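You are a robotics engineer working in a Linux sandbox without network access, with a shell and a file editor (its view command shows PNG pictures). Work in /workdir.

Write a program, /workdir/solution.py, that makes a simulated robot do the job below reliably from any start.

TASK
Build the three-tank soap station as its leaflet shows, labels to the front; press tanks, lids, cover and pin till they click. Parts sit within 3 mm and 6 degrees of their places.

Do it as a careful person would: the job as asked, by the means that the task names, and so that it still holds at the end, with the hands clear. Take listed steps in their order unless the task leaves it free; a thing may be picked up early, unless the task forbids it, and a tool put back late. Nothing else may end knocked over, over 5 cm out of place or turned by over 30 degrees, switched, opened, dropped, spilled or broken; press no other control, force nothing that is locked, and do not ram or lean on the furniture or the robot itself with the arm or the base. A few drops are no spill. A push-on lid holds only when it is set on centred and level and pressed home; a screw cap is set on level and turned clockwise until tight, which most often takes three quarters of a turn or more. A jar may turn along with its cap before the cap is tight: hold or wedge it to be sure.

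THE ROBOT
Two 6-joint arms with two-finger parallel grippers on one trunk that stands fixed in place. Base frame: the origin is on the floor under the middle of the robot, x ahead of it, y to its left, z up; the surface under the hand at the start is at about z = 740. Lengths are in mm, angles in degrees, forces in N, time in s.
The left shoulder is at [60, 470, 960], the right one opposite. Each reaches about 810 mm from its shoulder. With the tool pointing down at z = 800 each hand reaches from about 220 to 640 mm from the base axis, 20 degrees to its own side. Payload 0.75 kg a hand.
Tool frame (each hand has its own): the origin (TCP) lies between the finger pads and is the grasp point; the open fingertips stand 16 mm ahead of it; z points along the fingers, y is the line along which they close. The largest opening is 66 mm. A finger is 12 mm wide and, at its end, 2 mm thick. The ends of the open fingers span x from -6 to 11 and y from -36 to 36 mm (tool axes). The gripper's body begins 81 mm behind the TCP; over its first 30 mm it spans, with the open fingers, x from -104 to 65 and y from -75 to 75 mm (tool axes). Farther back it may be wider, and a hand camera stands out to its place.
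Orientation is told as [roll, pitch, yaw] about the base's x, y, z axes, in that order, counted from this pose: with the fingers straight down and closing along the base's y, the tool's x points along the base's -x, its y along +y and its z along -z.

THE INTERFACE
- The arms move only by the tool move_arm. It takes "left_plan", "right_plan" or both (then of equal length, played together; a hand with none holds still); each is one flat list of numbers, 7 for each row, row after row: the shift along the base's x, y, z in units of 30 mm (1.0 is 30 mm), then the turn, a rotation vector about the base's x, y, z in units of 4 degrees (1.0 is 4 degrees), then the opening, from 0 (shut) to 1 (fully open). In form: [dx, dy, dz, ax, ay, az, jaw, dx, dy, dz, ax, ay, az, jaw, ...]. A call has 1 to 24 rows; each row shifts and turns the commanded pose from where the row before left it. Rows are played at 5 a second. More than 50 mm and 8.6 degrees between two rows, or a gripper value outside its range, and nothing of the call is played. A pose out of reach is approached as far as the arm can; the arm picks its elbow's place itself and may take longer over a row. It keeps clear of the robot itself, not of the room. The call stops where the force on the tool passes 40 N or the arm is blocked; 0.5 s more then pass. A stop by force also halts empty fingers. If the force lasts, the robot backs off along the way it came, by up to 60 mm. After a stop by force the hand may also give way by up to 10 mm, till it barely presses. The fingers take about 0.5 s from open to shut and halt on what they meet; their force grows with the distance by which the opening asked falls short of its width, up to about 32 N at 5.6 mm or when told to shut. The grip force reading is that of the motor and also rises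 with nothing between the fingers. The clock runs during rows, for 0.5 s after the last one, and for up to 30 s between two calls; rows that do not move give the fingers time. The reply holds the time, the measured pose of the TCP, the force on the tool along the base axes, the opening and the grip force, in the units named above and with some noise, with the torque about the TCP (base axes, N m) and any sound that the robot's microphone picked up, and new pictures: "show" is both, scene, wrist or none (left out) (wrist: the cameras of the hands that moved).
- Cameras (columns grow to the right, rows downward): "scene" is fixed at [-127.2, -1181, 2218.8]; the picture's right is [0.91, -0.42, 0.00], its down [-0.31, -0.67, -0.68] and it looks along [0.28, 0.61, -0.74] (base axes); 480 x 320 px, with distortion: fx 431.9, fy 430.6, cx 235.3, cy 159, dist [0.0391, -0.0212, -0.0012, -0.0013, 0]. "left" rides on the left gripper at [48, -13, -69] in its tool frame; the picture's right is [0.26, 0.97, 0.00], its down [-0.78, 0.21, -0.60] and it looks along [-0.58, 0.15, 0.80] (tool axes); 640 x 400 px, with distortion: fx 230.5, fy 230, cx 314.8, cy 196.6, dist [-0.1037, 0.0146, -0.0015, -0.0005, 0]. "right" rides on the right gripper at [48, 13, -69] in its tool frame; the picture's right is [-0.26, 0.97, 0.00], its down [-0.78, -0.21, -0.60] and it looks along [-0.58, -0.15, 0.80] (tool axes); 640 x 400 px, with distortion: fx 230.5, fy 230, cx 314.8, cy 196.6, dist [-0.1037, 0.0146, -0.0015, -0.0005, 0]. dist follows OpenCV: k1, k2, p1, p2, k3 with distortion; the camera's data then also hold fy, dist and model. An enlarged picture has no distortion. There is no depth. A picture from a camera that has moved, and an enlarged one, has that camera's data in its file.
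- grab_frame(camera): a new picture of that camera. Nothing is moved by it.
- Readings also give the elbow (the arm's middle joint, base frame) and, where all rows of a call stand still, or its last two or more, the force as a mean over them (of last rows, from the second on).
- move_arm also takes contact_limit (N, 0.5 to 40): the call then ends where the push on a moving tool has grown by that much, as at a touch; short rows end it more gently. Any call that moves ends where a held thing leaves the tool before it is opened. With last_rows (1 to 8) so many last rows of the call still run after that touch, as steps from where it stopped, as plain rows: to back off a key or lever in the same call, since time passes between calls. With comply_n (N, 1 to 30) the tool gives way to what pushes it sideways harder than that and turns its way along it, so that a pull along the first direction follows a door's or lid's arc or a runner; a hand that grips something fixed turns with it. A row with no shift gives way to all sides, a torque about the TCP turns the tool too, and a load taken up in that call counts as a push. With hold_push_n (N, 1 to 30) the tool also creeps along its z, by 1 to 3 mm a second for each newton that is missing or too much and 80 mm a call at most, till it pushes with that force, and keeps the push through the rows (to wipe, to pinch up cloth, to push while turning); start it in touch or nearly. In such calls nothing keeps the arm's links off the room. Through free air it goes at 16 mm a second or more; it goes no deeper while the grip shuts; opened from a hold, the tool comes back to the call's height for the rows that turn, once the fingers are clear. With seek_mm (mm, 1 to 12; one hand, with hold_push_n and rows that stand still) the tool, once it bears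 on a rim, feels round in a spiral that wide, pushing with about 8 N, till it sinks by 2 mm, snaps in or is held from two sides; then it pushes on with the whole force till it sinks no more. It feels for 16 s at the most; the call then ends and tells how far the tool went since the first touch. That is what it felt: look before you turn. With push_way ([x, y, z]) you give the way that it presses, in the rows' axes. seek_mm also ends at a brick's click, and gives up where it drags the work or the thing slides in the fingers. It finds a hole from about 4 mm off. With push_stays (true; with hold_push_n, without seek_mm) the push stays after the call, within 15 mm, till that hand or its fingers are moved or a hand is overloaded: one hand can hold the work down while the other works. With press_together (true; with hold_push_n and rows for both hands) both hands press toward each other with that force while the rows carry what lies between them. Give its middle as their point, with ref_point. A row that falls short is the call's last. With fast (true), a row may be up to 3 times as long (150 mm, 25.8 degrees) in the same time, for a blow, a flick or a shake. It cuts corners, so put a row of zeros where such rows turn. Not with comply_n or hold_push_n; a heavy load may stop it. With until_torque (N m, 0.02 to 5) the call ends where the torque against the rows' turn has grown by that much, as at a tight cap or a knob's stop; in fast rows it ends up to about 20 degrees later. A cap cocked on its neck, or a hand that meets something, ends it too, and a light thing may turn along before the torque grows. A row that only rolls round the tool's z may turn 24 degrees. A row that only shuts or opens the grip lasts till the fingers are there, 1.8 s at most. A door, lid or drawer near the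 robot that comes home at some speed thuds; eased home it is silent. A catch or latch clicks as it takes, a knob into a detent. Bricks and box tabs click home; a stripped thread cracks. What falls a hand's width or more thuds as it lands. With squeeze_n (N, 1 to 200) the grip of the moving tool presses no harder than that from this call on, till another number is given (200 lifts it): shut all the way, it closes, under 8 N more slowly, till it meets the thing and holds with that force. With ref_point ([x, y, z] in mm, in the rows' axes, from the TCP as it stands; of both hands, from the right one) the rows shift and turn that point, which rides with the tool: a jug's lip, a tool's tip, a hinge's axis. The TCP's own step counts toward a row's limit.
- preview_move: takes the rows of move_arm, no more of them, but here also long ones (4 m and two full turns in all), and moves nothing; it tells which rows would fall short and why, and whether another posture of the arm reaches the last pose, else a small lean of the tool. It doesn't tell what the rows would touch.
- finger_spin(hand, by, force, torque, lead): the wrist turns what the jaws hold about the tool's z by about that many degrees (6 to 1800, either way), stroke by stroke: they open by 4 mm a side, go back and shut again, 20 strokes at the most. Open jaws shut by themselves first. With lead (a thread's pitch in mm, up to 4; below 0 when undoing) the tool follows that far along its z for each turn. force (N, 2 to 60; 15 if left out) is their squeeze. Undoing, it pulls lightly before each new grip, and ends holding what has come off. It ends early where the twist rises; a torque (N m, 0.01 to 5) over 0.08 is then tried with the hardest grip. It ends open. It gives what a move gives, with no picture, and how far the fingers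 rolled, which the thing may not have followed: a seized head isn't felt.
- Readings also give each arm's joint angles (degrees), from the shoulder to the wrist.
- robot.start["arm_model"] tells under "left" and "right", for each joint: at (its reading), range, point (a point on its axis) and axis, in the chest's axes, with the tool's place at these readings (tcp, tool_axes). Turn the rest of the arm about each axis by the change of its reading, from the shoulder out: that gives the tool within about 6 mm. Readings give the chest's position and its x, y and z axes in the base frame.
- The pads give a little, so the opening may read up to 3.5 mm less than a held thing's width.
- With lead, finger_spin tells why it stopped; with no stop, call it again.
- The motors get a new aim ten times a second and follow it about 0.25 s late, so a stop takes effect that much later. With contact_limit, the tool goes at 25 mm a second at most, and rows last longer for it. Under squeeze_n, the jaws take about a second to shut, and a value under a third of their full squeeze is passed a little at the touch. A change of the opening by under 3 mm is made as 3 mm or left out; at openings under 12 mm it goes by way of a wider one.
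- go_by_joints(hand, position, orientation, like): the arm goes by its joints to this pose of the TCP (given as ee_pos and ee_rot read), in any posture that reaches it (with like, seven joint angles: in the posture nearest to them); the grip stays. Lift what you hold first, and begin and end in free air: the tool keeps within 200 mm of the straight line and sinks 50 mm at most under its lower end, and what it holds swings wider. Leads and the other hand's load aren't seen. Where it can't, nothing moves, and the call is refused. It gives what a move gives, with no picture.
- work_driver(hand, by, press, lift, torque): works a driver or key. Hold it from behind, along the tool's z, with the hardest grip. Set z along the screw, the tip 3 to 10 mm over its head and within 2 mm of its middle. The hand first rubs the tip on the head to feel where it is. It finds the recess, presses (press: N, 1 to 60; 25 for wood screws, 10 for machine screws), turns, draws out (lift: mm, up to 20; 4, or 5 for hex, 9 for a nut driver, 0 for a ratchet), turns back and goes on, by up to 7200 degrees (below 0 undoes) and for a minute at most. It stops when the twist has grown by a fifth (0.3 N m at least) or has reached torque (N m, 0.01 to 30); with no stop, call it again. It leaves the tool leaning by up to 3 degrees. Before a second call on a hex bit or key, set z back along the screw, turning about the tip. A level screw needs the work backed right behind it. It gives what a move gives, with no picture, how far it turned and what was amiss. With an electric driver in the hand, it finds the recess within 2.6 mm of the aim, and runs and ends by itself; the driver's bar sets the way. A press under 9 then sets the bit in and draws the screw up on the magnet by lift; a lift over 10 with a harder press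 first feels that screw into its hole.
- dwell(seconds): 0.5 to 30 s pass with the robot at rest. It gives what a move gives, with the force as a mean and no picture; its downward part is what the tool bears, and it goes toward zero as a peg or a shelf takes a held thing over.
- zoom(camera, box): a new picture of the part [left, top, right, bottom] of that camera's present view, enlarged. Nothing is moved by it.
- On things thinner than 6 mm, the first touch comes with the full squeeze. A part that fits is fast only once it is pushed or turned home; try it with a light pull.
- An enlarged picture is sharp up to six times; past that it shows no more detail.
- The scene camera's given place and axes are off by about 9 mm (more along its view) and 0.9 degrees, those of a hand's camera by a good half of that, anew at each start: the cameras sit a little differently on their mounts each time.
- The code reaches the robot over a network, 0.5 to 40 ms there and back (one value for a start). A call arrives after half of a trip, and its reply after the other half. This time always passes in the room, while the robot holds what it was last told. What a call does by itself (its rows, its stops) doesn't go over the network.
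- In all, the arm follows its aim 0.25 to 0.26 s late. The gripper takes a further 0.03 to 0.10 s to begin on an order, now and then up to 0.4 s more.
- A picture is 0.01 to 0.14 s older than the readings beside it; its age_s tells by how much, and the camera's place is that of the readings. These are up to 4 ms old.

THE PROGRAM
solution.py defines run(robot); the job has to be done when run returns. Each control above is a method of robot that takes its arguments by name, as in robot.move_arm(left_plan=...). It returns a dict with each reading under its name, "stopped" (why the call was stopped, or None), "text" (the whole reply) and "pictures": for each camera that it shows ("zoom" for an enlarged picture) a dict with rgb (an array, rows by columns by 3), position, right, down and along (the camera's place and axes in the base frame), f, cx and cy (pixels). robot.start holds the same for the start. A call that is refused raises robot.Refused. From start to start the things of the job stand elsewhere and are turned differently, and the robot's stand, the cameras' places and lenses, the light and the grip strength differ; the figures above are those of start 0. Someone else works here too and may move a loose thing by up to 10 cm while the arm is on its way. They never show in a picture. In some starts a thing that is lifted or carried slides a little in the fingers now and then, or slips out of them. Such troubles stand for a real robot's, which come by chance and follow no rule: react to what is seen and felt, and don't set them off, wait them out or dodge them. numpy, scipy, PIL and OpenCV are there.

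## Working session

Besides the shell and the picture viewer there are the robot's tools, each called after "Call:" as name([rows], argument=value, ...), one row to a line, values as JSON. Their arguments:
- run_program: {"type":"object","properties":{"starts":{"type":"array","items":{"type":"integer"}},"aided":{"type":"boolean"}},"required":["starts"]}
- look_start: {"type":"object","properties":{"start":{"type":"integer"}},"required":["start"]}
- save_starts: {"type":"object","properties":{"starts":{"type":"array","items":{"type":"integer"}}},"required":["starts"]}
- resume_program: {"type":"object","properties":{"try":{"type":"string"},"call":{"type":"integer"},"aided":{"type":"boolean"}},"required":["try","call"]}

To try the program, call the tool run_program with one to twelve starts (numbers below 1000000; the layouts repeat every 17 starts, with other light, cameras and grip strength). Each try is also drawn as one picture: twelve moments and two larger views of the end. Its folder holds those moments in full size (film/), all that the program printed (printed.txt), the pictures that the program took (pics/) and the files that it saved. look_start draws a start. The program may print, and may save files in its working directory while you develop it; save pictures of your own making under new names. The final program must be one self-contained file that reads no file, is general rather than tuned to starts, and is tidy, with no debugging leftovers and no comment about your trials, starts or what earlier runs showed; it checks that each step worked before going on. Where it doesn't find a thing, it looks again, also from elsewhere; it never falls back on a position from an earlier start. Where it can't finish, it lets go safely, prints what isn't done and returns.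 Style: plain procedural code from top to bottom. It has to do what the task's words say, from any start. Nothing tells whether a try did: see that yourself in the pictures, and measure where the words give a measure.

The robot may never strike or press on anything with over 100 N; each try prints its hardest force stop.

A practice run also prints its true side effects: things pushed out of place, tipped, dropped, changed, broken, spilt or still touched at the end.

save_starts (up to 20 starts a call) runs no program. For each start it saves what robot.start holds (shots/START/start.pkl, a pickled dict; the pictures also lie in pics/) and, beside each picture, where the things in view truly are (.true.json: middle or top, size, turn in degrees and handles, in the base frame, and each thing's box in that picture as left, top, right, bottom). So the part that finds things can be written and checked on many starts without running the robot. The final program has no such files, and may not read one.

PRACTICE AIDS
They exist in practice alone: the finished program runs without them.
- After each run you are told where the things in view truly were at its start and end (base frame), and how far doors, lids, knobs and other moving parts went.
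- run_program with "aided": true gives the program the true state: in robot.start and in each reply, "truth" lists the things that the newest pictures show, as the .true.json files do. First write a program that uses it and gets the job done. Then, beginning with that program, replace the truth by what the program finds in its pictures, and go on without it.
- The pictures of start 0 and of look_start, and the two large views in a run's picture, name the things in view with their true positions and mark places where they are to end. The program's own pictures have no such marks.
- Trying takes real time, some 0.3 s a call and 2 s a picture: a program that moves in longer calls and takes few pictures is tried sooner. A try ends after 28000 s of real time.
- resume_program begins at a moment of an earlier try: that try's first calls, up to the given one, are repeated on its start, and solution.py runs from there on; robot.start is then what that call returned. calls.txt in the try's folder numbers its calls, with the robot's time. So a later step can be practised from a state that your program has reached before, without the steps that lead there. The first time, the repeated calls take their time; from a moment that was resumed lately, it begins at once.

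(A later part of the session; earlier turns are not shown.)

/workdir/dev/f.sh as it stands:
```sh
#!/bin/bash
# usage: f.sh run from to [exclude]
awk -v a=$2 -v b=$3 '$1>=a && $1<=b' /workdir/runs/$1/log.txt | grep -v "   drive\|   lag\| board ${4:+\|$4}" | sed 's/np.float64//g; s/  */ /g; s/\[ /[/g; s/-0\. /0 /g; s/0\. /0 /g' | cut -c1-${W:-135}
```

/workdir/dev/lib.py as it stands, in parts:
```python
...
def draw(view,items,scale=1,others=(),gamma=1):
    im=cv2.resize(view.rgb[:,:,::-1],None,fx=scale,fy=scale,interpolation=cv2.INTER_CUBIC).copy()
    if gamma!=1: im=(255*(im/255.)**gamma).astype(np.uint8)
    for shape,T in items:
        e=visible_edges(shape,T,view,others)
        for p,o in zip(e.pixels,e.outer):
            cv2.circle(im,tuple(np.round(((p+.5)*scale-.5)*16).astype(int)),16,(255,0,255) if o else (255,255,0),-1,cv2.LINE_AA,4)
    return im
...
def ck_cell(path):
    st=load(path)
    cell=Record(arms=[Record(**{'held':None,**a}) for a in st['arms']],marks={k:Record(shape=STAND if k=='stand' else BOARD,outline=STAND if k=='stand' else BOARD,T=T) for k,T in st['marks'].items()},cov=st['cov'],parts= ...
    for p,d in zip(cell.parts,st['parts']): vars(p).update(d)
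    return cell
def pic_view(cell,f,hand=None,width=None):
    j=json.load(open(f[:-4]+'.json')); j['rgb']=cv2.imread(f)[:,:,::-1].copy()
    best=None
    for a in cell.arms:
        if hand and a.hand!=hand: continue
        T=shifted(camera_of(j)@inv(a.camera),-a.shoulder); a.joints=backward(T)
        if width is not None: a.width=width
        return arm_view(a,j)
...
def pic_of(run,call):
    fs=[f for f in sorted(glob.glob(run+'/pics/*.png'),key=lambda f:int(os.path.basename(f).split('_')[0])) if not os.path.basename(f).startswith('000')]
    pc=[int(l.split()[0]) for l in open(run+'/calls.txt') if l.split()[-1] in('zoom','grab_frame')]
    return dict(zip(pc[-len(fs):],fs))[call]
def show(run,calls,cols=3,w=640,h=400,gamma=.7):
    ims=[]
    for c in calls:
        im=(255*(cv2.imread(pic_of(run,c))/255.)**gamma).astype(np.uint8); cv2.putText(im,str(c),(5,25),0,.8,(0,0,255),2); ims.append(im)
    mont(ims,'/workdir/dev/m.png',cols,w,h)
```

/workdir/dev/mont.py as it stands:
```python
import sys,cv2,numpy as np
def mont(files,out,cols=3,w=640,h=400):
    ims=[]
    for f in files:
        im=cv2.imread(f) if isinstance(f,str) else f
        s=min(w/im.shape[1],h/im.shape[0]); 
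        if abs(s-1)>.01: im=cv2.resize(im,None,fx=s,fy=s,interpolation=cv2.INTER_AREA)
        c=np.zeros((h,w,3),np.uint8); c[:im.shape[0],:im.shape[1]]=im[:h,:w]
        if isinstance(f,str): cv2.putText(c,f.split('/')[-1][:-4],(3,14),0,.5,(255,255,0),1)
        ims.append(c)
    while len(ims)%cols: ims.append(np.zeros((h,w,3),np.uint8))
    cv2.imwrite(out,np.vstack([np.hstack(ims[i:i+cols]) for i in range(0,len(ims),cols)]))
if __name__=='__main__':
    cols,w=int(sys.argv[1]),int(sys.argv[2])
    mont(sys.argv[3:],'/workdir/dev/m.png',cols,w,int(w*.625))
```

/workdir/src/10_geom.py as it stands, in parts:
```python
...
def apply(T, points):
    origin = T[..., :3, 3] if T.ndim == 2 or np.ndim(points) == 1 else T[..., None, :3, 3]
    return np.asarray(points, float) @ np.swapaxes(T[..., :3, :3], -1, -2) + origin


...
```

```bash
cd /workdir && W=170 dev/f.sh 029_start31 225 345 " stand " | head -90; python3 -c "
exec(open('dev/lib.py').read())
show('runs/029_start31',[268,285,290,302,305,308])"; sed -n 225,310p runs/029_start31/calls.txt | awk '{printf "%s:%s ", $1,$NF}'
```

```text
227 seat lotion pump 0.61 328 123 [0.3 -0.3 0.2 0.3 0 0.2] [-0.2 0.1 0.2]
227 truth lotion pump [-0.9 0.7 0.3] tilt 0.3 0 yaw 60.7 off [-0.9 -1.3 0 ]
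227 CHECKPOINT gel pump
234 inspect gel pump 2 0.7 193 193 -28 1
234 plan gel pump [('left', (16.0), 153, 77), ('right', (16.0), 110, 0)]
239 take gel pump 0.7 198 [-0.7 -0.5 0.7 -0.1 0 -0.1]
239 truth gel pump [-3.6 -0.8 0.7] tilt 0.1 0 yaw -28.4 off [-0.8 -1.3 0 ]
241 at grip [-0.3 0.8 -0.5 0.1 0.2 -0.1]
242 width 14.6 16.0
243 push 1.0 [1.2 -0.1 -0.1 0 0.1 0 ] [3.4 -0.7 -4.1] 14.6
244 push 1.0 [-0.9 0 -1. 0 0.1 -0.1] [-1.7 -0.4 -3.2] 14.6
245 push 1.0 [0.8 -0.1 0.2 0 0.4 -0.1] [4.4 0.3 -3.9] 14.6
246 push 1.0 [-0.7 0.1 -0.2 0 0.3 -0.2] [-1.7 -0.2 -4.2] 14.6
248 load gel pump 0.65 129 [-0.1 -0.2 -0.2 0.1 -0.5 0.1] 0.66 [-0.2 -0.5 -0.3 0.3 -0.7 0.4] 
248 truth gel pump [-3.4 -0.3 0.9] tilt 0.9 2 yaw -28.3 off [-0.8 -1.3 0 ]
252 load gel pump 0.51 125 [-0.2 -0.4 -0.1 0.1 -0.7 0.1] 0.45 [0.5 0.6 6.8 -0.8 6. -0.6] 
252 truth gel pump [-0.8 -0.1 1.5] tilt 77.5 78 yaw -6.0 off [-1.1 -1.7 0 ]
257 push 1.0 [0.3 1.3 -2.5 0.1 0.4 0.2] [-1.7 1.2 12.4] 14.6
257 put [-0.2 -1.5 1.4 -0.1 -0.4 -0.2]
261 plan gel pump [('right', (16.0), 110, 0)]
268 take gel pump 0.56 210 [-1.6 -3.3 0.4 -0.2 -0.2 -3.1]
268 truth gel pump [-0.6 2.1 0.6] tilt 77.4 77 yaw -1.8 off [-0.8 -0.6 0 ]
275 at grip [0.4 0 -0.1 0 0 0 ]
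276 width 0.0 16.0
276 TROUBLE the fingers missed the gel pump
277 CHECKPOINT gel pump
285 inspect gel pump 2 0.31 36 36 -54 79
285 plan gel pump [('right', (16.0), 110, 0)]
290 take gel pump 0.55 196 [-2.3 3.5 5.8 -0.2 -0.4 -1.7]
290 truth gel pump [0.4 1.3 -1.8] tilt 77.6 77 yaw -2.5 off [-0.6 -0.4 0 ]
292 at grip [0.3 0 0.6 0.2 -0.2 0.3]
293 width 0.0 16.0
293 TROUBLE the fingers missed the gel pump
294 CHECKPOINT gel pump
302 inspect gel pump 2 0.29 22 22 -51 78
305 inspect gel pump 3 0.25 9 9 -114 80
308 inspect gel pump 4 0.12 -103 -103 -141 67
308 TROUBLE the gel pump is not where it seemed to be
308 CHECKPOINT gel pump
318 gel pump [349.6 -17.6 756. ] 896 0.35 18 174 102
318 gel pump [314.7 -11.1 756. ] 336 0.34 18 189 90
318 gel pump [271.5 -313.4 756. ] 752 0.23 0 76 84
318 gel pump [491.1 482.3 756. ] 704 0.13 -23 219 19
318 gel pump [304.6 486. 756. ] 1008 0.14 -10 106 82
318 gel pump [308.6 431.6 756. ] 880 0.18 -6 114 17
324 inspect gel pump 2 0.17 -29 -29 -56 67
324 TROUBLE the gel pump is not where it seemed to be
324 CHECKPOINT gel pump
334 gel pump [349.1 -16.5 756. ] 816 0.38 24 174 98
334 gel pump [314.3 -10.1 756. ] 272 0.32 13 180 91
334 gel pump [501.4 485.5 756. ] 544 0.13 -22 197 85
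334 gel pump [700.5 69.6 756. ] 448 0.15 -21 246 167
334 gel pump [564.6 486. 756. ] 704 0.1 -31 221 82
334 gel pump [640.5 -583.3 756. ] 624 0.12 -14 121 63
340 inspect gel pump 2 0.3 25 25 -70 79
344 inspect gel pump 3 0.17 -52 -52 -85 86
344 TROUBLE the gel pump is not where it seemed to be
344 CHECKPOINT gel pump
225:move_arm 226:grab_frame 227:zoom 228:move_arm 229:move_arm 230:zoom 231:move_arm 232:move_arm 233:move_arm 234:zoom 235:move_arm 236:move_arm 237:move_arm 238:grab_frame 239:zoom 240:move_arm 241:move_arm 242:move_arm 243:move_arm 244:move_arm 245:move_arm 246:move_arm 247:move_arm 248:zoom 249:move_arm 250:move_arm 251:move_arm 252:grab_frame 253:move_arm 254:move_arm 255:move_arm 256:move_arm 257:move_arm 258:move_arm 259:move_arm 260:move_arm 261:move_arm 262:move_arm 263:move_arm 264:move_arm 265:move_arm 266:move_arm 267:grab_frame 268:zoom 269:move_arm 270:move_arm 271:move_arm 272:move_arm 273:move_arm 274:move_arm 275:move_arm 276:move_arm 277:move_arm 278:move_arm 279:move_arm 280:move_arm 281:zoom 282:move_arm 283:move_arm 284:move_arm 285:zoom 286:move_arm 287:move_arm 288:move_arm 289:grab_frame 290:zoom 291:move_arm 292:move_arm 293:move_arm 294:move_arm 295:move_arm 296:move_arm 297:move_arm 298:zoom 299:move_arm 300:move_arm 301:move_arm 302:zoom 303:move_arm 304:move_arm 305:zoom 306:move_arm 307:move_arm 308:zoom 309:move_arm 310:move_arm 
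```

View /workdir/dev/m.png

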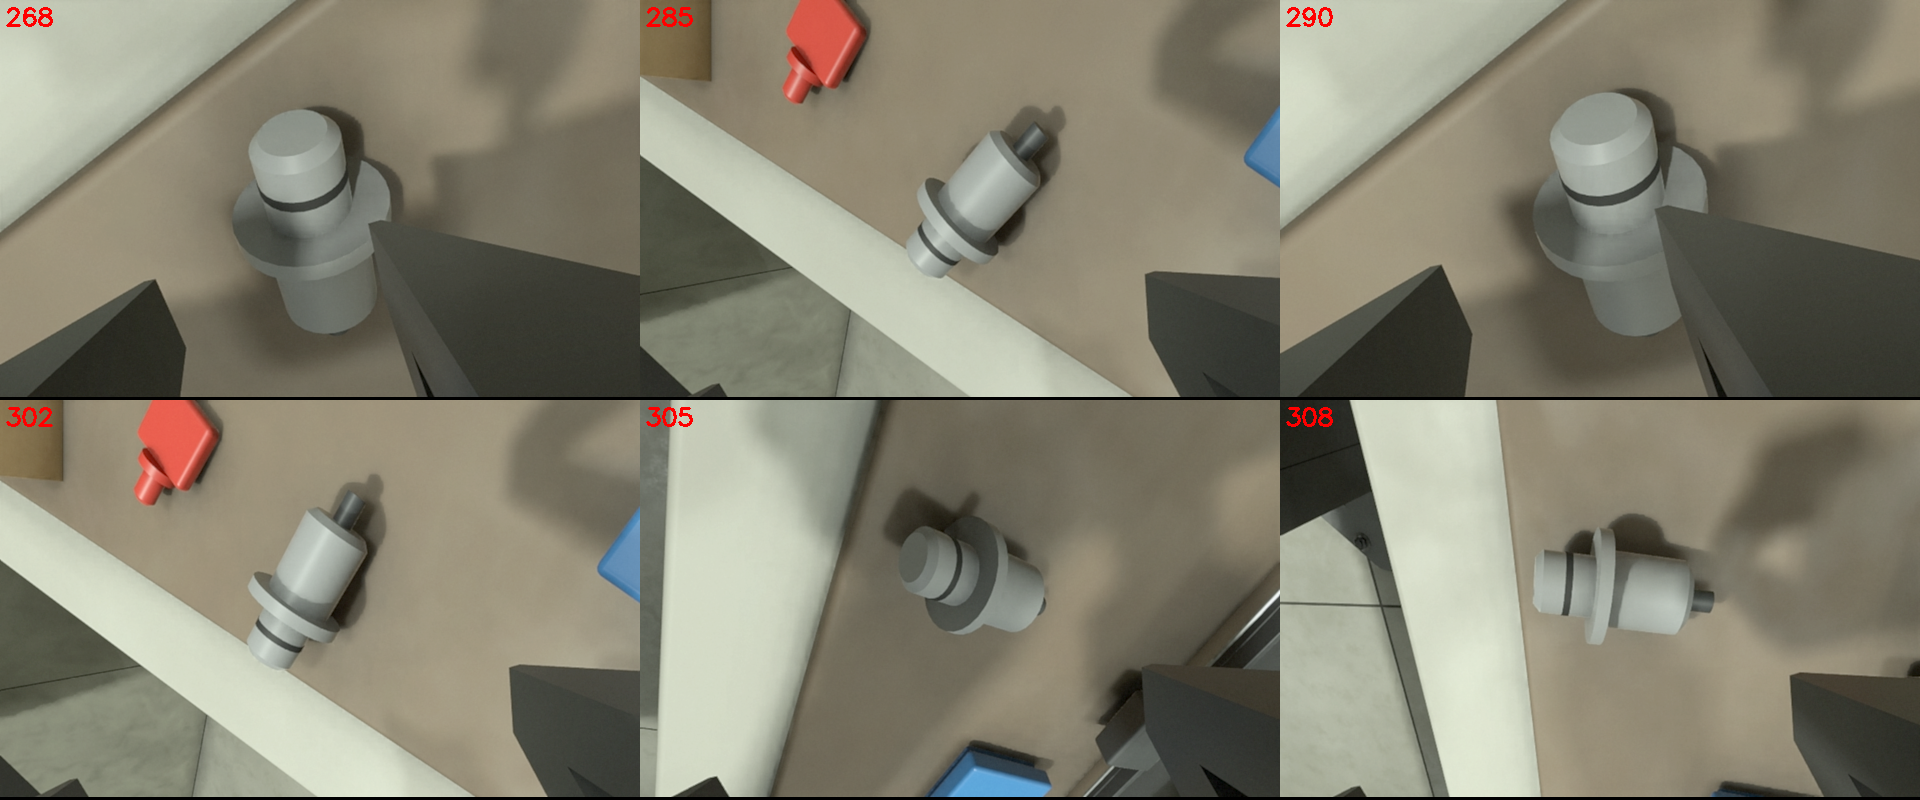

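```bash
cd /workdir && cat src/20_shapes.py src/70_plan.py
```

```text
# ----------------------------------------------------------------------------
# The kit. Each part's frame is as it sits in the stand: x to the back, z up
# ----------------------------------------------------------------------------

RACK_HOLES = (205, 280, 355)


def stand_parts():
    parts = [box(-40, 40, -108, 108, 0, 10, 0.8), box(32, 40, -93, 93, 10, 20, 0.5),
             box(-32, 32, -94, 94, 62, 78), box(-18, -13, -94, 94, 78, 81.8), box(23, 28, -94, 94, 78, 81.8)]
    for side in (-1, 1):
        parts += [box(-21.5, 31.5, 94 * side, 108 * side, 10, 200, 0.3), outline(circle(5, 101 * side, 200, 4.45))]
    for y in (-60, 0, 60):
        parts += [outline(circle(5, y, 78, 10.4)), outline(rectangle(-28, -22, y - 15.6, y + 15.6, 78))]
    for y in (-90, -30, 30, 90):
        section = ((-3.4, 78), (3.4, 78), (-3.4, 90), (3.4, 90), (0, 98))
        parts.append(solid([(x, y + dy, z) for x in (-10, 20) for dy, z in section]))
    return parts


def board_parts():
    """The board round the stand's first place, with the holders that the parts come in."""
    parts = [box(-184, 133.5, -418.5, 418.5, -10, 0, 1.5), box(-168, -132, 180, 380, 0, 34, 0.5),
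             box(-62, -58, 165, 395, 0, 32), lathe(-155, -125, (11.5, 0), (11.5, 14.5))]
    parts += [box(-155, -105, y - 4.5, y + 4.5, 0, 18) for y in (-340, -220)]
    return parts + [outline(circle(-150, y, 34, 10.4)) for y in RACK_HOLES]


def walls(x, y, thickness, z0, z1):
    return [box(-x, thickness - x, -y, y, z0, z1), box(x - thickness, x, -y, y, z0, z1),
            box(-x, x, -y, thickness - y, z0, z1), box(-x, x, y - thickness, y, z0, z1)]


def pan_parts():
    floor = solid([(x, y * side, z) for x, y in ((-36, 92.5), (31, 92.5), (36, 87.5)) for side in (-1, 1) for z in (0, 4)])
    return [floor, box(-61.3, -36, -14.5, 14.5, 0, 16, 1.0), *walls(36, 89.3, 2.5, 4, 12)]


def pump_parts():
    return [lathe(0, 0, (3, 0), (3, 8)), lathe(0, 0, (8, 8), (10, 10), (10, 32)), lathe(0, 0, (15, 32), (15, 35.7)),
            lathe(0, 0, (8, 35.7), (8, 50), (6, 52)), lathe(0, 0, (8.1, 41.5), (8.1, 44))]


def plate_parts():
    tongue = solid([(x, y * side, z) for y, z in ((15, 28), (15, 15.8), (13, 12.9)) for side in (-1, 1) for x in (4.7, 9.6)])
    return [box(-9.8, -0.5, -22, 22, 0, 28, 1.2), box(-9.8, 9.7, -22, 22, 28, 36, 1.2), tongue]


def tank_parts():
    label = [(-23, y, z) for y, z in ((-20, 41), (20, 41), (20, 69), (-20, 69))]
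    return [box(-23, 23, -26, 26, 0, 4), *walls(23, 26, 2.3, 4, 98), outline(label, -EX),
            outline(circle(0, 0, 0, 8.2), -EZ), outline(circle(0, 0, 4, 8.2))]


def lid_parts():
    return [box(-23, 23, -26, 26, 6.3, 17, 1.4), box(-20, 20, -23, 23, 0, 6.3, 1.0)]


def cover_parts():
    pegs = [lathe(0, y, (2.8, 0), (4, 2), (4, 12)) for y in (-101, 101)]
    boss = [lathe(0, 0, (9.8, 22), (9.8, 35.5)), outline(circle(0, 0, 35.5, 4.4))]
    return [box(-25, 25, -107.8, 107.8, 12, 21.8, 1.5), *boss, *pegs]


def pin_parts():
    flag = box(-3, 3, -12.6, 12.6, 13.9, 35.3, 1.8)
    return [lathe(0, 0, (2.4, 0), (3.9, 1.4), (3.9, 10.8)), lathe(0, 0, (6.9, 10.8), (6.9, 13.9)), flag]


def finger_parts(side):
    """One finger with its tip's inner face at y = 0, in the tool's frame."""
    def inner(z):
        return 0.1 * (16 - z)

    wedge = [(x, y, 16) for x in (-2, 8.1) for y in (0, 1.65)] + [(-14, 25.5, -37.5)]
    wedge += [(x, y, z) for x, z in ((18.7, -37.5), (18.7, -55), (-27.3, -55)) for y in (inner(z), 25.5)]
    knuckle = [(x, y, z) for x, z, _ in circle(18.3, -49.4, 0, 9.1, 16) for y in (inner(z), 25.5)]
    window = [(x, inner(z), z) for x, z in ((1.85, -1.2), (10.2, -43.4), (-15.4, -49.1))]
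    mirror = np.array([1, side, 1])
    return [solid(wedge * mirror), solid(knuckle * mirror), box(-15, 19.4, 7.3 * side, 25.5 * side, -81, -55),
            outline(window * mirror, (0, -side, 0))]


def moved_parts(parts, shift):
    return [outline(p.points + shift, p.edges[0][2]) if p.planes is None else solid(p.points + shift, p.bevel)
            for p in parts]


def fingers_shape(width):
    return make_shape([p for side in (-1, 1) for p in moved_parts(finger_parts(side), side * width / 2 * EY)], 1.5)


STAND = make_shape(stand_parts(), 3)
BOARD = make_shape(board_parts(), 5)
HOLDERS = make_shape(board_parts()[1:], 50)
FINGERS = {side: make_shape(finger_parts(side), 20) for side in (-1, 1)}


def finger_blockers(T, width):
    return [(FINGERS[side], T @ pose(side * width / 2 * EY)) for side in (-1, 1)]


# ----------------------------------------------------------------------------
# Choosing hand and grip. Where no one grip suits both the part as it lies and
# its seat, the part is put down on a free spot of the board and taken anew
# ----------------------------------------------------------------------------

BACK_OFF = pose((0, 0, -38))
GAZE = np.array([-0.49, 0, 0.87])        # from the camera to the pads, in the tool's frame
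RELAY_COST = 150.0
GRAZE_COST = 200.0
FAIR_CROWDING = 8.0


def jaw_for(width, play=10):
    return min(max(width + play, 13.0), FULL_WIDTH)


def seat_of(cell, part):
    return cell.marks["stand"].T @ part.seat


def way_to_seat(kind):
    """Shifts from the seat, in the stand's axes, that a part passes on its way in."""
    if kind is PAN:
        return np.array([(-85, 0, 28), (-45, 0, 22), (-28, 0, 3), (0, 0, 1.0)])
    return np.array([(-35 if kind is PIN else -58, 0, kind.depth + 16), (0, 0, kind.depth + 8), (0, 0, 0.0)])


def way_to_rest(kind):
    return np.array([(0, 0, {PUMP.name: 42, PAN.name: 40}.get(kind.name, 28)), (0, 0, 0.0)])


def way_from(cell, part):
    """Shifts that a part passes as it is taken up, the last first: a pan in the stand is drawn out."""
    if part.kind is PAN and gap(part.T, seat_of(cell, part))[0] < 45:
        return (way_to_seat(PAN) - EZ) @ part.T[:3, :3].T
    return way_to_rest(part.kind)


def passes(tools, way):
    """The tool's poses on the way of a part, and backed off from its end."""
    return np.stack([shifted(tools, shift) for shift in way] + [tools @ BACK_OFF])


def posture_cost(arm, tools, way):
    """How awkward the postures are for these tool poses; infinite where they are out of reach."""
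    cost = np.full(tools.shape[:-2], np.inf)
    wrist = tools[..., :3, 3] - HAND * tools[..., :3, 2]
    near = (np.linalg.norm(wrist - arm.shoulder, axis=-1) < 612) & (wrist[..., 2] > TABLE_Z + 45)
    joints = joints_for(arm, passes(tools[near], way))
    room, swing = joint_room(joints).min(0), np.ptp(joints, axis=0).max(-1)
    stretch = np.sum(np.maximum([50, 34] - joints[..., [2, 4]].min(0), 0) ** 2, -1)
    cost[near] = np.where((room > 1.5) & (swing < 45), 60 / (np.maximum(room, 0) + 1) + 0.3 * stretch + 0.2 * swing, np.inf)
    return cost


def crowding(cell, arm, part, tool, width, way):
    """The cost of the hand's nearness to other things on that way, and the jaw to use.
    It is infinite at a touch, save that the fingers may graze table or board at a high cost."""
    poses = passes(tool, way)
    poses = np.concatenate([poses, stepped(poses[:-1], step_between(poses[:-1], poses[1:]) / 2)])
    joints, obstacles, shut = joints_for(arm, poses), obstacles_of(cell, part), np.inf
    for play, extra in ((10, 0), (5, 60)):
        jaw = jaw_for(width, play)
        free = arm_clearance(arm, joints, obstacles, jaw).min()
        if free > -5 and shut == np.inf:
            shut = arm_clearance(arm, joints, obstacles, max(width - 1, 0)).min()
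        free = min(free, shut)
        if free >= 0.8:
            return extra + 50 / (free + 0.5), jaw
        if free < -5:
            break
    loose = [thing for thing in obstacles if thing[0] is not ROOM and thing[0] is not BOARD]
    grazes = free > -2.3 and all(arm_clearance(arm, joints, loose, w).min() > 0.8 for w in (jaw, max(width - 1, 0)))
    return GRAZE_COST + 100 * (0.8 - free) if grazes else np.inf, jaw


def room_map(cell, part):
    """For the board in cells of 3 mm, how far the nearest other thing is."""
    free, back = np.ones((320, 140), np.uint8), inv(cell.marks["board"].T)
    for shape, T in [(HOLDERS, cell.marks["board"].T)] + things_in_sight(cell, part, cell.marks["board"]):
        for piece in shape.solids:
            cells = apply(back @ T, piece.points)[:, :2] / 3 + [75, 160]
            cv2.fillConvexPoly(free, cv2.convexHull(np.round(cells).astype(np.int32)), 0)
    return 3 * cv2.distanceTransform(free, cv2.DIST_L2, 5)


def relay_poses(cell, part, each=7, taboo=()):
    """Roomy places on the board to put a part down, in each of its steady poses and turned every way,
    and the risk that it topples there."""
    room, board, poses = room_map(cell, part), cell.marks["board"].T, []
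    grid = np.array([(x, y, 0) for x in range(-168, 120, 9) for y in range(-390, 391, 9)], float)
    for middle, radius in taboo:
        grid = grid[np.linalg.norm((apply(board, grid) - middle)[:, :2], axis=1) > radius]
    remote = 0.08 * np.abs(apply(board, grid)[:, 1]) + 0.15 * np.maximum(grid[:, 0] + 60, 0)
    for rest, risk in part.kind.steady.items():
        for T in pose(R=turn(EZ, np.arange(0, 360, 20))) @ part.kind.rests[rest]:
            points = apply(T, part.kind.points)[:, :2]
            cells = np.unique(np.round(points / 9) * 3, axis=0) + grid[:, None, :2] / 3 + [75, 160]
            free = room[np.clip(cells[..., 1], 0, 319).astype(int), np.clip(cells[..., 0], 0, 139).astype(int)].min(1)
            borne = np.all((grid[:, :2] + 0.6 * points.min(0) - 12 > BOARD.low[:2])
                           & (grid[:, :2] + 0.6 * points.max(0) + 12 < BOARD.high[:2]), 1)
            worth = np.where(borne & (free > 8), np.minimum(free, 45) - remote, -np.inf)
            for _ in range(each):
                if np.isfinite(worth.max(initial=-np.inf)):
                    spot = grid[worth.argmax()]
                    poses.append((board @ shifted(T, spot), risk))
                    worth[np.linalg.norm(grid - spot, axis=1) < 45] = -np.inf
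    return poses


def cheapest_chain(costs):
    """Stops and holds from the first stop to the second, by what each hold costs at each stop."""
    reach, came, best, chain = np.full(len(costs), np.inf), [], np.inf, None
    reach[0] = 0
    for moves in range(1, 5):
        taken = reach[:, None] + costs
        total = taken.min(0) + costs
        came.append((taken.argmin(0), total.argmin(1)))
        reach = total.min(1) + RELAY_COST
        if reach[1] < best:
            best, chain, stop = reach[1], [], 1
            for source, hold in came[::-1]:
                chain.insert(0, (source[hold[stop]], stop, hold[stop]))
                stop = chain[0][0]
        reach[:2] = np.inf
    return chain


def cheapest_way_out(costs):
    """One hold from the first stop to any stop past the second."""
    total = costs[0] + costs[2:]
    if np.isfinite(total).any():
        stop, hold = np.unravel_index(total.argmin(), total.shape)
        return [(0, stop + 2, hold)]
    return None


def view_cost(cell, arm, tools):
    """How poorly the camera sees the stand from these tool poses."""
    stand = cell.marks["stand"]
    local = apply(inv(tools @ arm.camera), apply(stand.T, STAND.points[::25]))
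    share = np.all(np.abs(local[..., :2]) < local[..., 2:] * [1.3, 0.8], -1).mean(-1)
    return 1000 * np.maximum(0.25 - share, 0)


def hold_costs(cell, part, tools, ways):
    """What it costs to hold the part at each stop, turned each way, by each hand and grip."""
    grips = part.kind.grips
    costs = np.stack([np.concatenate([posture_cost(arm, tools[stops], way) for stops, way in
                                      zip((slice(0, 1), slice(1, 2), slice(2, None)), ways)]) for arm in cell.arms], 2)
    for g, width in enumerate(grips.width):
        points, slack = hand_points(0, jaw_for(width))
        free = (tools[2:, :, g, 2, :3] @ points.T - slack).min(-1) + tools[2:, :, g, 2, 3] - BOARD_Z
        costs[2:, :, :, g] += np.where(free > 0.8, 20 / (np.abs(free) + 0.5), np.inf)[..., None]
    for hand, arm in enumerate(cell.arms):
        costs[1, :, hand] += view_cost(cell, arm, shifted(tools[1], ways[1][0]))
    upward = 1 + tools[..., 2, :3] @ GAZE
    upward[1] *= 2.25
    costs += 20 * upward[:, :, None]
    for hand, grip, stop, penalty in part.shunned:
        costs[stop, :, hand] += penalty * np.exp(-(gap(grips.T, grip)[1] / 25) ** 2)
    return costs + grips.cost + FAIR_CROWDING


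def search_moves(cell, part, relays, choose):
    """The best moves over these relay poses, each with its hand, grip and end. Crowding is checked as needed."""
    kind, grips = part.kind, part.kind.grips
    stops = np.array([part.T, seat_of(cell, part), *(T for T, _ in relays)])
    ways = [way_from(cell, part), way_to_seat(kind) @ stops[1, :3, :3].T] + [way_to_rest(kind)] * len(relays)
    tools = (stops[:, None] @ kind.turns)[:, :, None] @ grips.T
    costs, checked = hold_costs(cell, part, tools, ways), set()
    costs[2:] += np.reshape([risk / 2 for _, risk in relays], (-1, 1, 1, 1))
    least = costs.min(1)
    while len(checked) < 3000 and (chain := choose(least.reshape(len(stops), -1))):
        moves, holds = [], []
        for start, end, hold in chain:
            hand, g = divmod(hold, len(grips.T))
            first, last = (costs[stop, :, hand, g].argmin() for stop in (start, end))
            holds += [(start, first, hand, g), (end, last, hand, g)]
            moves.append(Record(arm=cell.arms[hand], grip=grips.T[g], width=grips.width[g], final=end == 1,
                                twist=kind.turns[first], end=stops[end] @ kind.turns[last]))
        for stop, twist, hand, g in sorted(set(holds) - checked):
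            checked.add((stop, twist, hand, g))
            cost, _ = crowding(cell, cell.arms[hand], part, tools[stop, twist, g], grips.width[g], ways[stop])
            allowed = cost < GRAZE_COST or (stop == 0 and len(relays) > 0)
            costs[stop, twist, hand, g] += cost - FAIR_CROWDING if allowed else np.inf
            least[stop, hand, g] = costs[stop, :, hand, g].min()
            if cost > FAIR_CROWDING + 1 + len(checked) / 15:
                break
        else:
            return moves
    return None


def plan_moves(cell, part):
    return (search_moves(cell, part, [], cheapest_chain)
            or search_moves(cell, part, relay_poses(cell, part), cheapest_chain))


def loose_near(cell, part, places):
    """The other loose parts, the nearest to any of the places first."""
    loose = [other for other in cell.parts if other is not part and other.T is not None and not other.fitted]
    return sorted(loose, key=lambda other: np.linalg.norm(apply(other.T, other.shape.centre) - places[:, None], axis=-1).min())


def plan_removal(cell, other, places, margin):
    """A move that puts a part down that far from the places."""
    taboo = [(place, other.shape.radius + margin) for place in places]
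    moves = search_moves(cell, other, relay_poses(cell, other, 7, taboo), cheapest_way_out)
    return moves and (other, moves[0])


def plan_clearing(cell, part):
    """A loose part that keeps this one from being taken or seated, and a move that puts it out of the way."""
    front = shifted(seat_of(cell, part), way_to_seat(part.kind)[0])
    ends, rest = apply(np.array([part.T, front]), part.shape.centre), list(cell.parts)
    for other in loose_near(cell, part, ends)[:7]:
        rest = [one for one in rest if one is not other]
        if moves := plan_moves(Record(**{**vars(cell), "parts": rest}), part):
            stops = [*ends, *(apply(move.end, part.shape.centre) for move in moves)]
            if removal := plan_removal(cell, other, stops, part.shape.radius + 25):
                return removal
            rest.append(other)
    return None


def plan_thinning(cell, part):
    """A move that takes a near neighbour well away from the part, to leave room for a push."""
    middle = apply(part.T, part.shape.centre)[None]
    for other in loose_near(cell, part, middle)[:3]:
        near = np.linalg.norm(apply(other.T, other.shape.centre) - middle) < other.shape.radius + part.shape.radius + 60
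        if near and (removal := plan_removal(cell, other, middle, part.shape.radius + 90)):
            return removal
    return None


def easiest_grip(cell, part, T):
    """The least cost at which a hand could take the part, if it lay so."""
    grips, way, best = part.kind.grips, way_to_rest(part.kind), np.inf
    for arm in cell.arms:
        costs = posture_cost(arm, T @ grips.T, way) + grips.cost + 30 * (1 + (T @ grips.T)[:, 2, 2])
        for g in np.argsort(costs)[:40]:
            if costs[g] < best:
                best = min(best, costs[g] + crowding(cell, arm, part, T @ grips.T[g], grips.width[g], way)[0])
    return best


def fingertip_poses(point):
    """Tool poses from all round that have the lower corner of the shut fingertips at a point."""
    ways = sphere_directions(160)
    R = (frames_along(-ways[ways[:, 2] > 0.55])[:, None] @ turn(EZ, np.arange(0, 360, 30))).reshape(-1, 3, 3)
    tips = np.array([(-2, 0, 16), (8.1, 0, 16)]) @ R.transpose(0, 2, 1)
    lower = 0.5 + np.clip((tips[:, 0, 2] - tips[:, 1, 2]) / 3, -0.5, 0.5)[:, None]
    return pose(point - (1 - lower) * tips[:, 0] - lower * tips[:, 1], R)


def best_hand(cell, part, tools, way):
    """The arm and the one of these tool poses that go the way most easily with shut fingers, if any does."""
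    best, choice = np.inf, None
    for arm in cell.arms:
        swing = np.abs(joints_for(arm, tools) - arm.joints).sum(1)
        costs = posture_cost(arm, tools, way) + 60 * (1 + tools[:, 2, 2]) + 0.05 * swing
        for i in np.argsort(costs)[:90]:
            if costs[i] < best:
                extra = crowding(cell, arm, part, tools[i], 0, way)[0]
                if extra < GRAZE_COST and costs[i] + extra < best:
                    best, choice = costs[i] + extra, (arm, tools[i])
    return choice


def pushing_poses(part, way):
    """Tool poses that have the shut fingers just short of a part, low down and in line with its middle."""
    middle, foot = apply(part.T, part.shape.centre), apply(part.T, part.shape.corners)[:, 2].min()
    steps, tools = np.outer(np.arange(part.shape.radius + 36, 0, -1.5), -way), []
    for tool in fingertip_poses(np.r_[middle[:2], 0.7 * foot + 0.3 * middle[2] + 2]):
        free = clearance(apply(tool, hand_points(0, 0)[0][::2]) + steps[:, None], 0.0, [(part.shape, part.T)], 5.0)
        if free[0] > 3 > free.min():
            tools.append(shifted(tool, steps[np.argmax(free < 3) - 1]))
    return np.array(tools).reshape(-1, 4, 4)


def plan_nudge(cell, part):
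    """A free shift along the ground after which the part is easier to take, with a hand to push it so."""
    now, offers = easiest_grip(cell, part, part.T), []
    points, obstacles = apply(shifted(part.T, 2 * EZ), part.kind.points), obstacles_of(cell, part)
    for length, angle in itertools.product((12, 24, 45), range(0, 360, 30)):
        shift = turn(EZ, angle) @ EX * length
        free = clearance(points + np.linspace(0 * shift, shift, 6)[:, None], 0.0, obstacles)
        x, y, _ = apply(inv(cell.marks["board"].T) @ shifted(part.T, shift), part.shape.centre)
        if x > TABLE_FRONT + 20 and abs(y) < 540 and free.min() > min(free[0], 1) - 0.5:
            offers.append((easiest_grip(cell, part, shifted(part.T, shift)) + 0.3 * length, shift))
    for cost, shift in sorted(offers, key=lambda offer: offer[0]):
        stroke = shift + 4 * unit(shift)
        way = np.array([40 * EZ, 0 * EZ, stroke])
        if cost < 0.7 * now and (choice := best_hand(cell, part, pushing_poses(part, unit(shift)), way)):
            return *choice, stroke
    return None
```

```bash
cd /workdir && export OMP_NUM_THREADS=1 OPENBLAS_NUM_THREADS=1 && cat > /tmp/a.py <<'E'
exec(open('/workdir/dev/lib.py').read())
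run='runs/029_start31'
cell=ck_cell(run+'/ck_0277.pkl')
part=[p for p in cell.parts if p.name=='gel pump'][0]
print(part.T, apply(part.T,part.shape.centre))
print([ (h,st,pen) for h,g,st,pen in part.shunned])
for h,g,st,pen in part.shunned:
    print('grip',g); print('tool',part.T@g)
cell=ck_cell(run+'/ck_0294.pkl')
part=[p for p in cell.parts if p.name=='gel pump'][0]
ims=[];views=[]
for c in (298,302,305,308):
    best=None
    for h in ('left','right'):
        try:
            v=pic_view(cell,pic_of(run,c),h)
        except Exception as e: print(h,e); continue
        print(c,h,v.joints,v.T[:3,3])
    v=pic_view(cell,pic_of(run,c),'right'); views.append(v)
    ims.append(draw(v,[(part.shape,part.T)]))
mont(ims,'/workdir/dev/m.png',2,800,500)
E
python3 /tmp/a.py; grep -n "^2[67][0-9] \|^29[0-3] " runs/029_start31/log.txt | cut -c1-200 | head -40
```

```text
[[  0.2    0.39  -0.9  365.05]
 [ -0.08   0.92   0.38 -31.27]
 [  0.98  -0.     0.22 757.92]
 [  0.     0.     0.     1.  ]] [341.65 -21.44 763.58]
[(1, 0, 25)]
grip [[-0.34  0.   -0.94 11.36]
 [ 0.    1.    0.    0.  ]
 [ 0.94  0.   -0.34 45.94]
 [ 0.    0.    0.    1.  ]]
tool [[ -0.91   0.39   0.12 325.99]
 [  0.38   0.92  -0.05 -14.84]
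 [ -0.13  -0.    -0.99 779.01]
 [  0.     0.     0.     1.  ]]
298 left [-72.51  71.35   9.65  23.8  108.06 -64.17] [235.58 -73.57 914.17]
298 right [ 60.05  17.98 109.89  -7.88  25.52  38.3 ] [249.84 -93.8  905.08]
302 left [-66.86  73.54   4.41  12.35 115.9  110.83] [357.45 -17.51 940.05]
302 right [ 41.16  23.87 107.4   52.13  39.49 144.15] [ 405.19 -119.    907.09]
305 left [-68.49  26.31  95.61  27.37  37.06  -9.04] [253.87  75.75 911.51]
305 right [ 73.05  48.05  56.01 -27.61  85.43 126.35] [262.64  65.79 901.66]
308 left [-55.52  44.46  56.65  -8.85  75.17  48.71] [355.95  58.48 946.43]
308 right [ 57.7   54.8   37.12  -0.17  97.51 130.22] [364.18  46.6  932.58]
432:260    drive 2 [-0.5  1.1 -2.2] [ 0.9 -6.1 -2.6] [ -4 -15  10  -4   5   4] [ -6  34 -32 -31  65  12] [ 15 103  46  12  48  10]
433:260    lag left 1.18 -70.08 41.45 85.17 34.34 38.4 -69.56 0.16 -3.28 1.13 0.11 -0.63 0.31 -1.0 -1.0 1.0 -1.0 1.0 1.0
434:261    drive 5 [-0.1  0.8 -1.5] [ 2.2 -5.8 -1.9] [-11 -44  25  -6  15   2] [  9   5  17 -20 -20   7] [ 15 112  52   9  37   9]
435:261    lag left 4.39 -71.07 37.06 87.86 33.53 39.65 -69.28 0.05 -3.25 0.84 0.16 -0.17 0.3 -1.0 -1.0 1.0 -1.0 1.0 1.0
436:261 plan gel pump [('right', np.float64(16.0), 110, 0)]
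437:263    drive 28 [-6.2 -1.2 -1.6] [ 2.7 -0.1  0.3] [ 831 -621  171 -335  453  693] [ -43 -170  170   62  -75  -46] [ 15 113  50   9  39   9]
438:263    lag left 82.64 11.57 -26.7 106.7 0.62 84.25 -0.46 0.82 -0.62 -0.8 -0.6 0.47 0.8 1.0 -1.0 1.0 -1.0 1.0 1.0
439:265    drive 24 [2.6 0.9 5.1] [-2.6 -6.  -0.6] [ 763  591 -302 -111 -186  838] [-26 -32 -43  15  13 -46] [15 82 50 21 25 26]
440:265    lag right 83.37 63.82 33.24 74.21 -10.82 66.6 83.59 0.26 -0.39 -0.5 -0.3 -0.45 0.51 1.0 1.0 -1.0 -1.0 -1.0 1.0
441:266    drive 4 [ 0.8 -0.3  0.6] [-2.6 -6.   1. ] [  3  83 -28  -2  -1   5] [-10 -18  22   1 -26 -16] [20 84 47 24 28 29]
442:266    lag right 8.14 63.98 41.38 71.65 -10.96 66.21 83.89 0.14 -0.24 -0.75 -0.06 0.09 0.34 0.0 1.0 -1.0 0.0 0.0 0.0
443:267 stand right 0.41 478 [ 2.1  4.4 -3.4 -0.   0.3  0.3] [1.  0.9 1.1 0.1 0.2 0.2]
444:267 board right 0.72 153 [-0.8  0.4 -0.4 -0.1  0.   0.2] [0.6 0.6 0.5 0.1 0.1 0.1]
445:268 take gel pump 0.56 210 [-1.6 -3.3  0.4 -0.2 -0.2 -3.1]
446:268   truth gel pump [-0.6  2.1  0.6] tilt 77.4 77 yaw -1.8 off [-0.8 -0.6  0. ]
447:269    drive 4 [1.5 1.1 0.6] [-3.1 -6.   0.6] [ -1  29  -4  -1 -17  30] [ -4   8 -25 -16 -12  11] [20 84 48 24 28 29]
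448:269    lag right 3.12 63.8 44.35 70.98 -11.31 64.42 87.03 -0.12 -0.37 -0.43 -0.13 -0.32 0.35 -1.0 1.0 -1.0 -1.0 -1.0 1.0
449:270    drive 1 [-1.9 -2.4 -2.9] [ 2.1  6.  -1. ] [ 0 -1  3  2  1 -1] [ -6   9  41  40  10 -25] [19 84 47 23 27 28]
450:270    lag right 0.66 63.78 44.36 71.64 -10.75 64.64 86.67 0.32 -2.11 0.01 -0.11 0.09 0.07 1.0 -1.0 1.0 1.0 1.0 -1.0
451:271    drive 2 [-0.6  1.3 -0.1] [-0.4 -2.1 -1.7] [ 1 -1 -4 -4 -1  2] [  4  13 -26  25   5  -8] [21 88 31  9 23 18]
452:271    lag right 0.66 63.88 44.4 70.98 -10.89 64.6 86.84 0.26 -2.24 -0.31 -0.48 -0.42 0.49 1.0 -1.0 -1.0 -1.0 -1.0 1.0
453:272    drive 4 [1.2 0.6 1.3] [ 0.  -0.1  2.2] [ -3  14   6  -4 -20   2] [ -6  -3 -20  -8   6  22] [20 91 27 14 24 20]
454:272    lag right 1.89 63.55 45.79 71.38 -11.37 62.7 87.23 -0.07 -0.34 0.31 -0.3 -0.46 0.23 -1.0 1.0 1.0 -1.0 -1.0 1.0
455:273    drive 1 [-0.2  0.9  0.5] [1.2 1.9 0. ] [ 1  0  2  1 -1 -2] [ 6 -4 -3  0 -9 23] [19 91 30 13 25 18]
456:273    lag right 0.17 63.67 45.78 71.55 -11.3 62.55 87.24 0.23 -1.22 0.27 -0.07 -0.33 -0.25 1.0 0.0 1.0 1.0 -1.0 -1.0
457:274    drive 1 [-0.4 -1.8 -0.5] [-0.9 -3.5  1.7] [-1  0  0  0  1 -2] [-3 -2 15 -4 28 -2] [18 91 31 13 24 23]
458:274    lag right 0.37 63.57 45.8 71.74 -11.33 62.92 86.99 -0.07 -0.33 -0.21 -0.17 -0.18 -0.15 -1.0 1.0 0.0 0.0 1.0 -1.0
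459:275    drive 1 [ 0.4 -0.  -0.1] [-1.  -2.3 -0.3] [ 0  0 -2  0 -3  0] [-4  3 -3  1 -2 -6] [18 91 31 13 19 22]
460:275    lag right 0.3 63.57 45.85 71.55 -11.29 62.62 86.95 0.13 -1.28 -0.33 -0.21 -0.43 0.13 0.0 0.0 -1.0 0.0 -1.0 0.0
461:275 at grip [ 0.4 -0.  -0.1  0.   0.   0. ]
462:276 width 0.0 16.0
463:276 TROUBLE the fingers missed the gel pump
464:277    drive 7 [-1.5 -0.9 -7.8] [ 0.7 -0.8 -3. ] [  5 -35 -10   4  48  -2] [ 11  85   2  -4 -15  -2] [18 91 30 13 18 22]
465:277    lag right 4.66 64.29 43.15 70.47 -11.0 67.16 86.77 0.15 -3.01 -0.37 -0.03 0.07 0.09 1.0 -1.0 -1.0 1.0 1.0 -0.0
466:277 CHECKPOINT gel pump
467:278    drive 13 [0.2 0.2 1.3] [ 2.5  4.9 -1.5] [ -36 -229  339   28 -348 -417] [  4  -8 -17 -17  29  48] [ 17 103  30  13  20  22]
468:278    lag right 41.19 60.74 20.21 104.21 -8.34 32.62 45.58 -0.18 -2.47 0.4 0.14 -0.66 -0.64 -1.0 -1.0 1.0 1.0 -1.0 -1.0
469:279    drive 3 [0.3 0.1 0.8] [ 1.6  4.4 -1.5] [ -6 -23  52   6 -60 -73] [ -5  -8  -3  13   3 -10] [ 17 103  32  14  22  25]
470:279    lag right 7.36 60.07 17.8 109.34 -7.57 26.69 38.22 -0.13 -2.36 0.41 -0.02 -0.65 -0.47 -1.0 -1.0 1.0 1.0 -1.0 -1.0
483:290 take gel pump 0.55 196 [-2.3  3.5  5.8 -0.2 -0.4 -1.7]
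```

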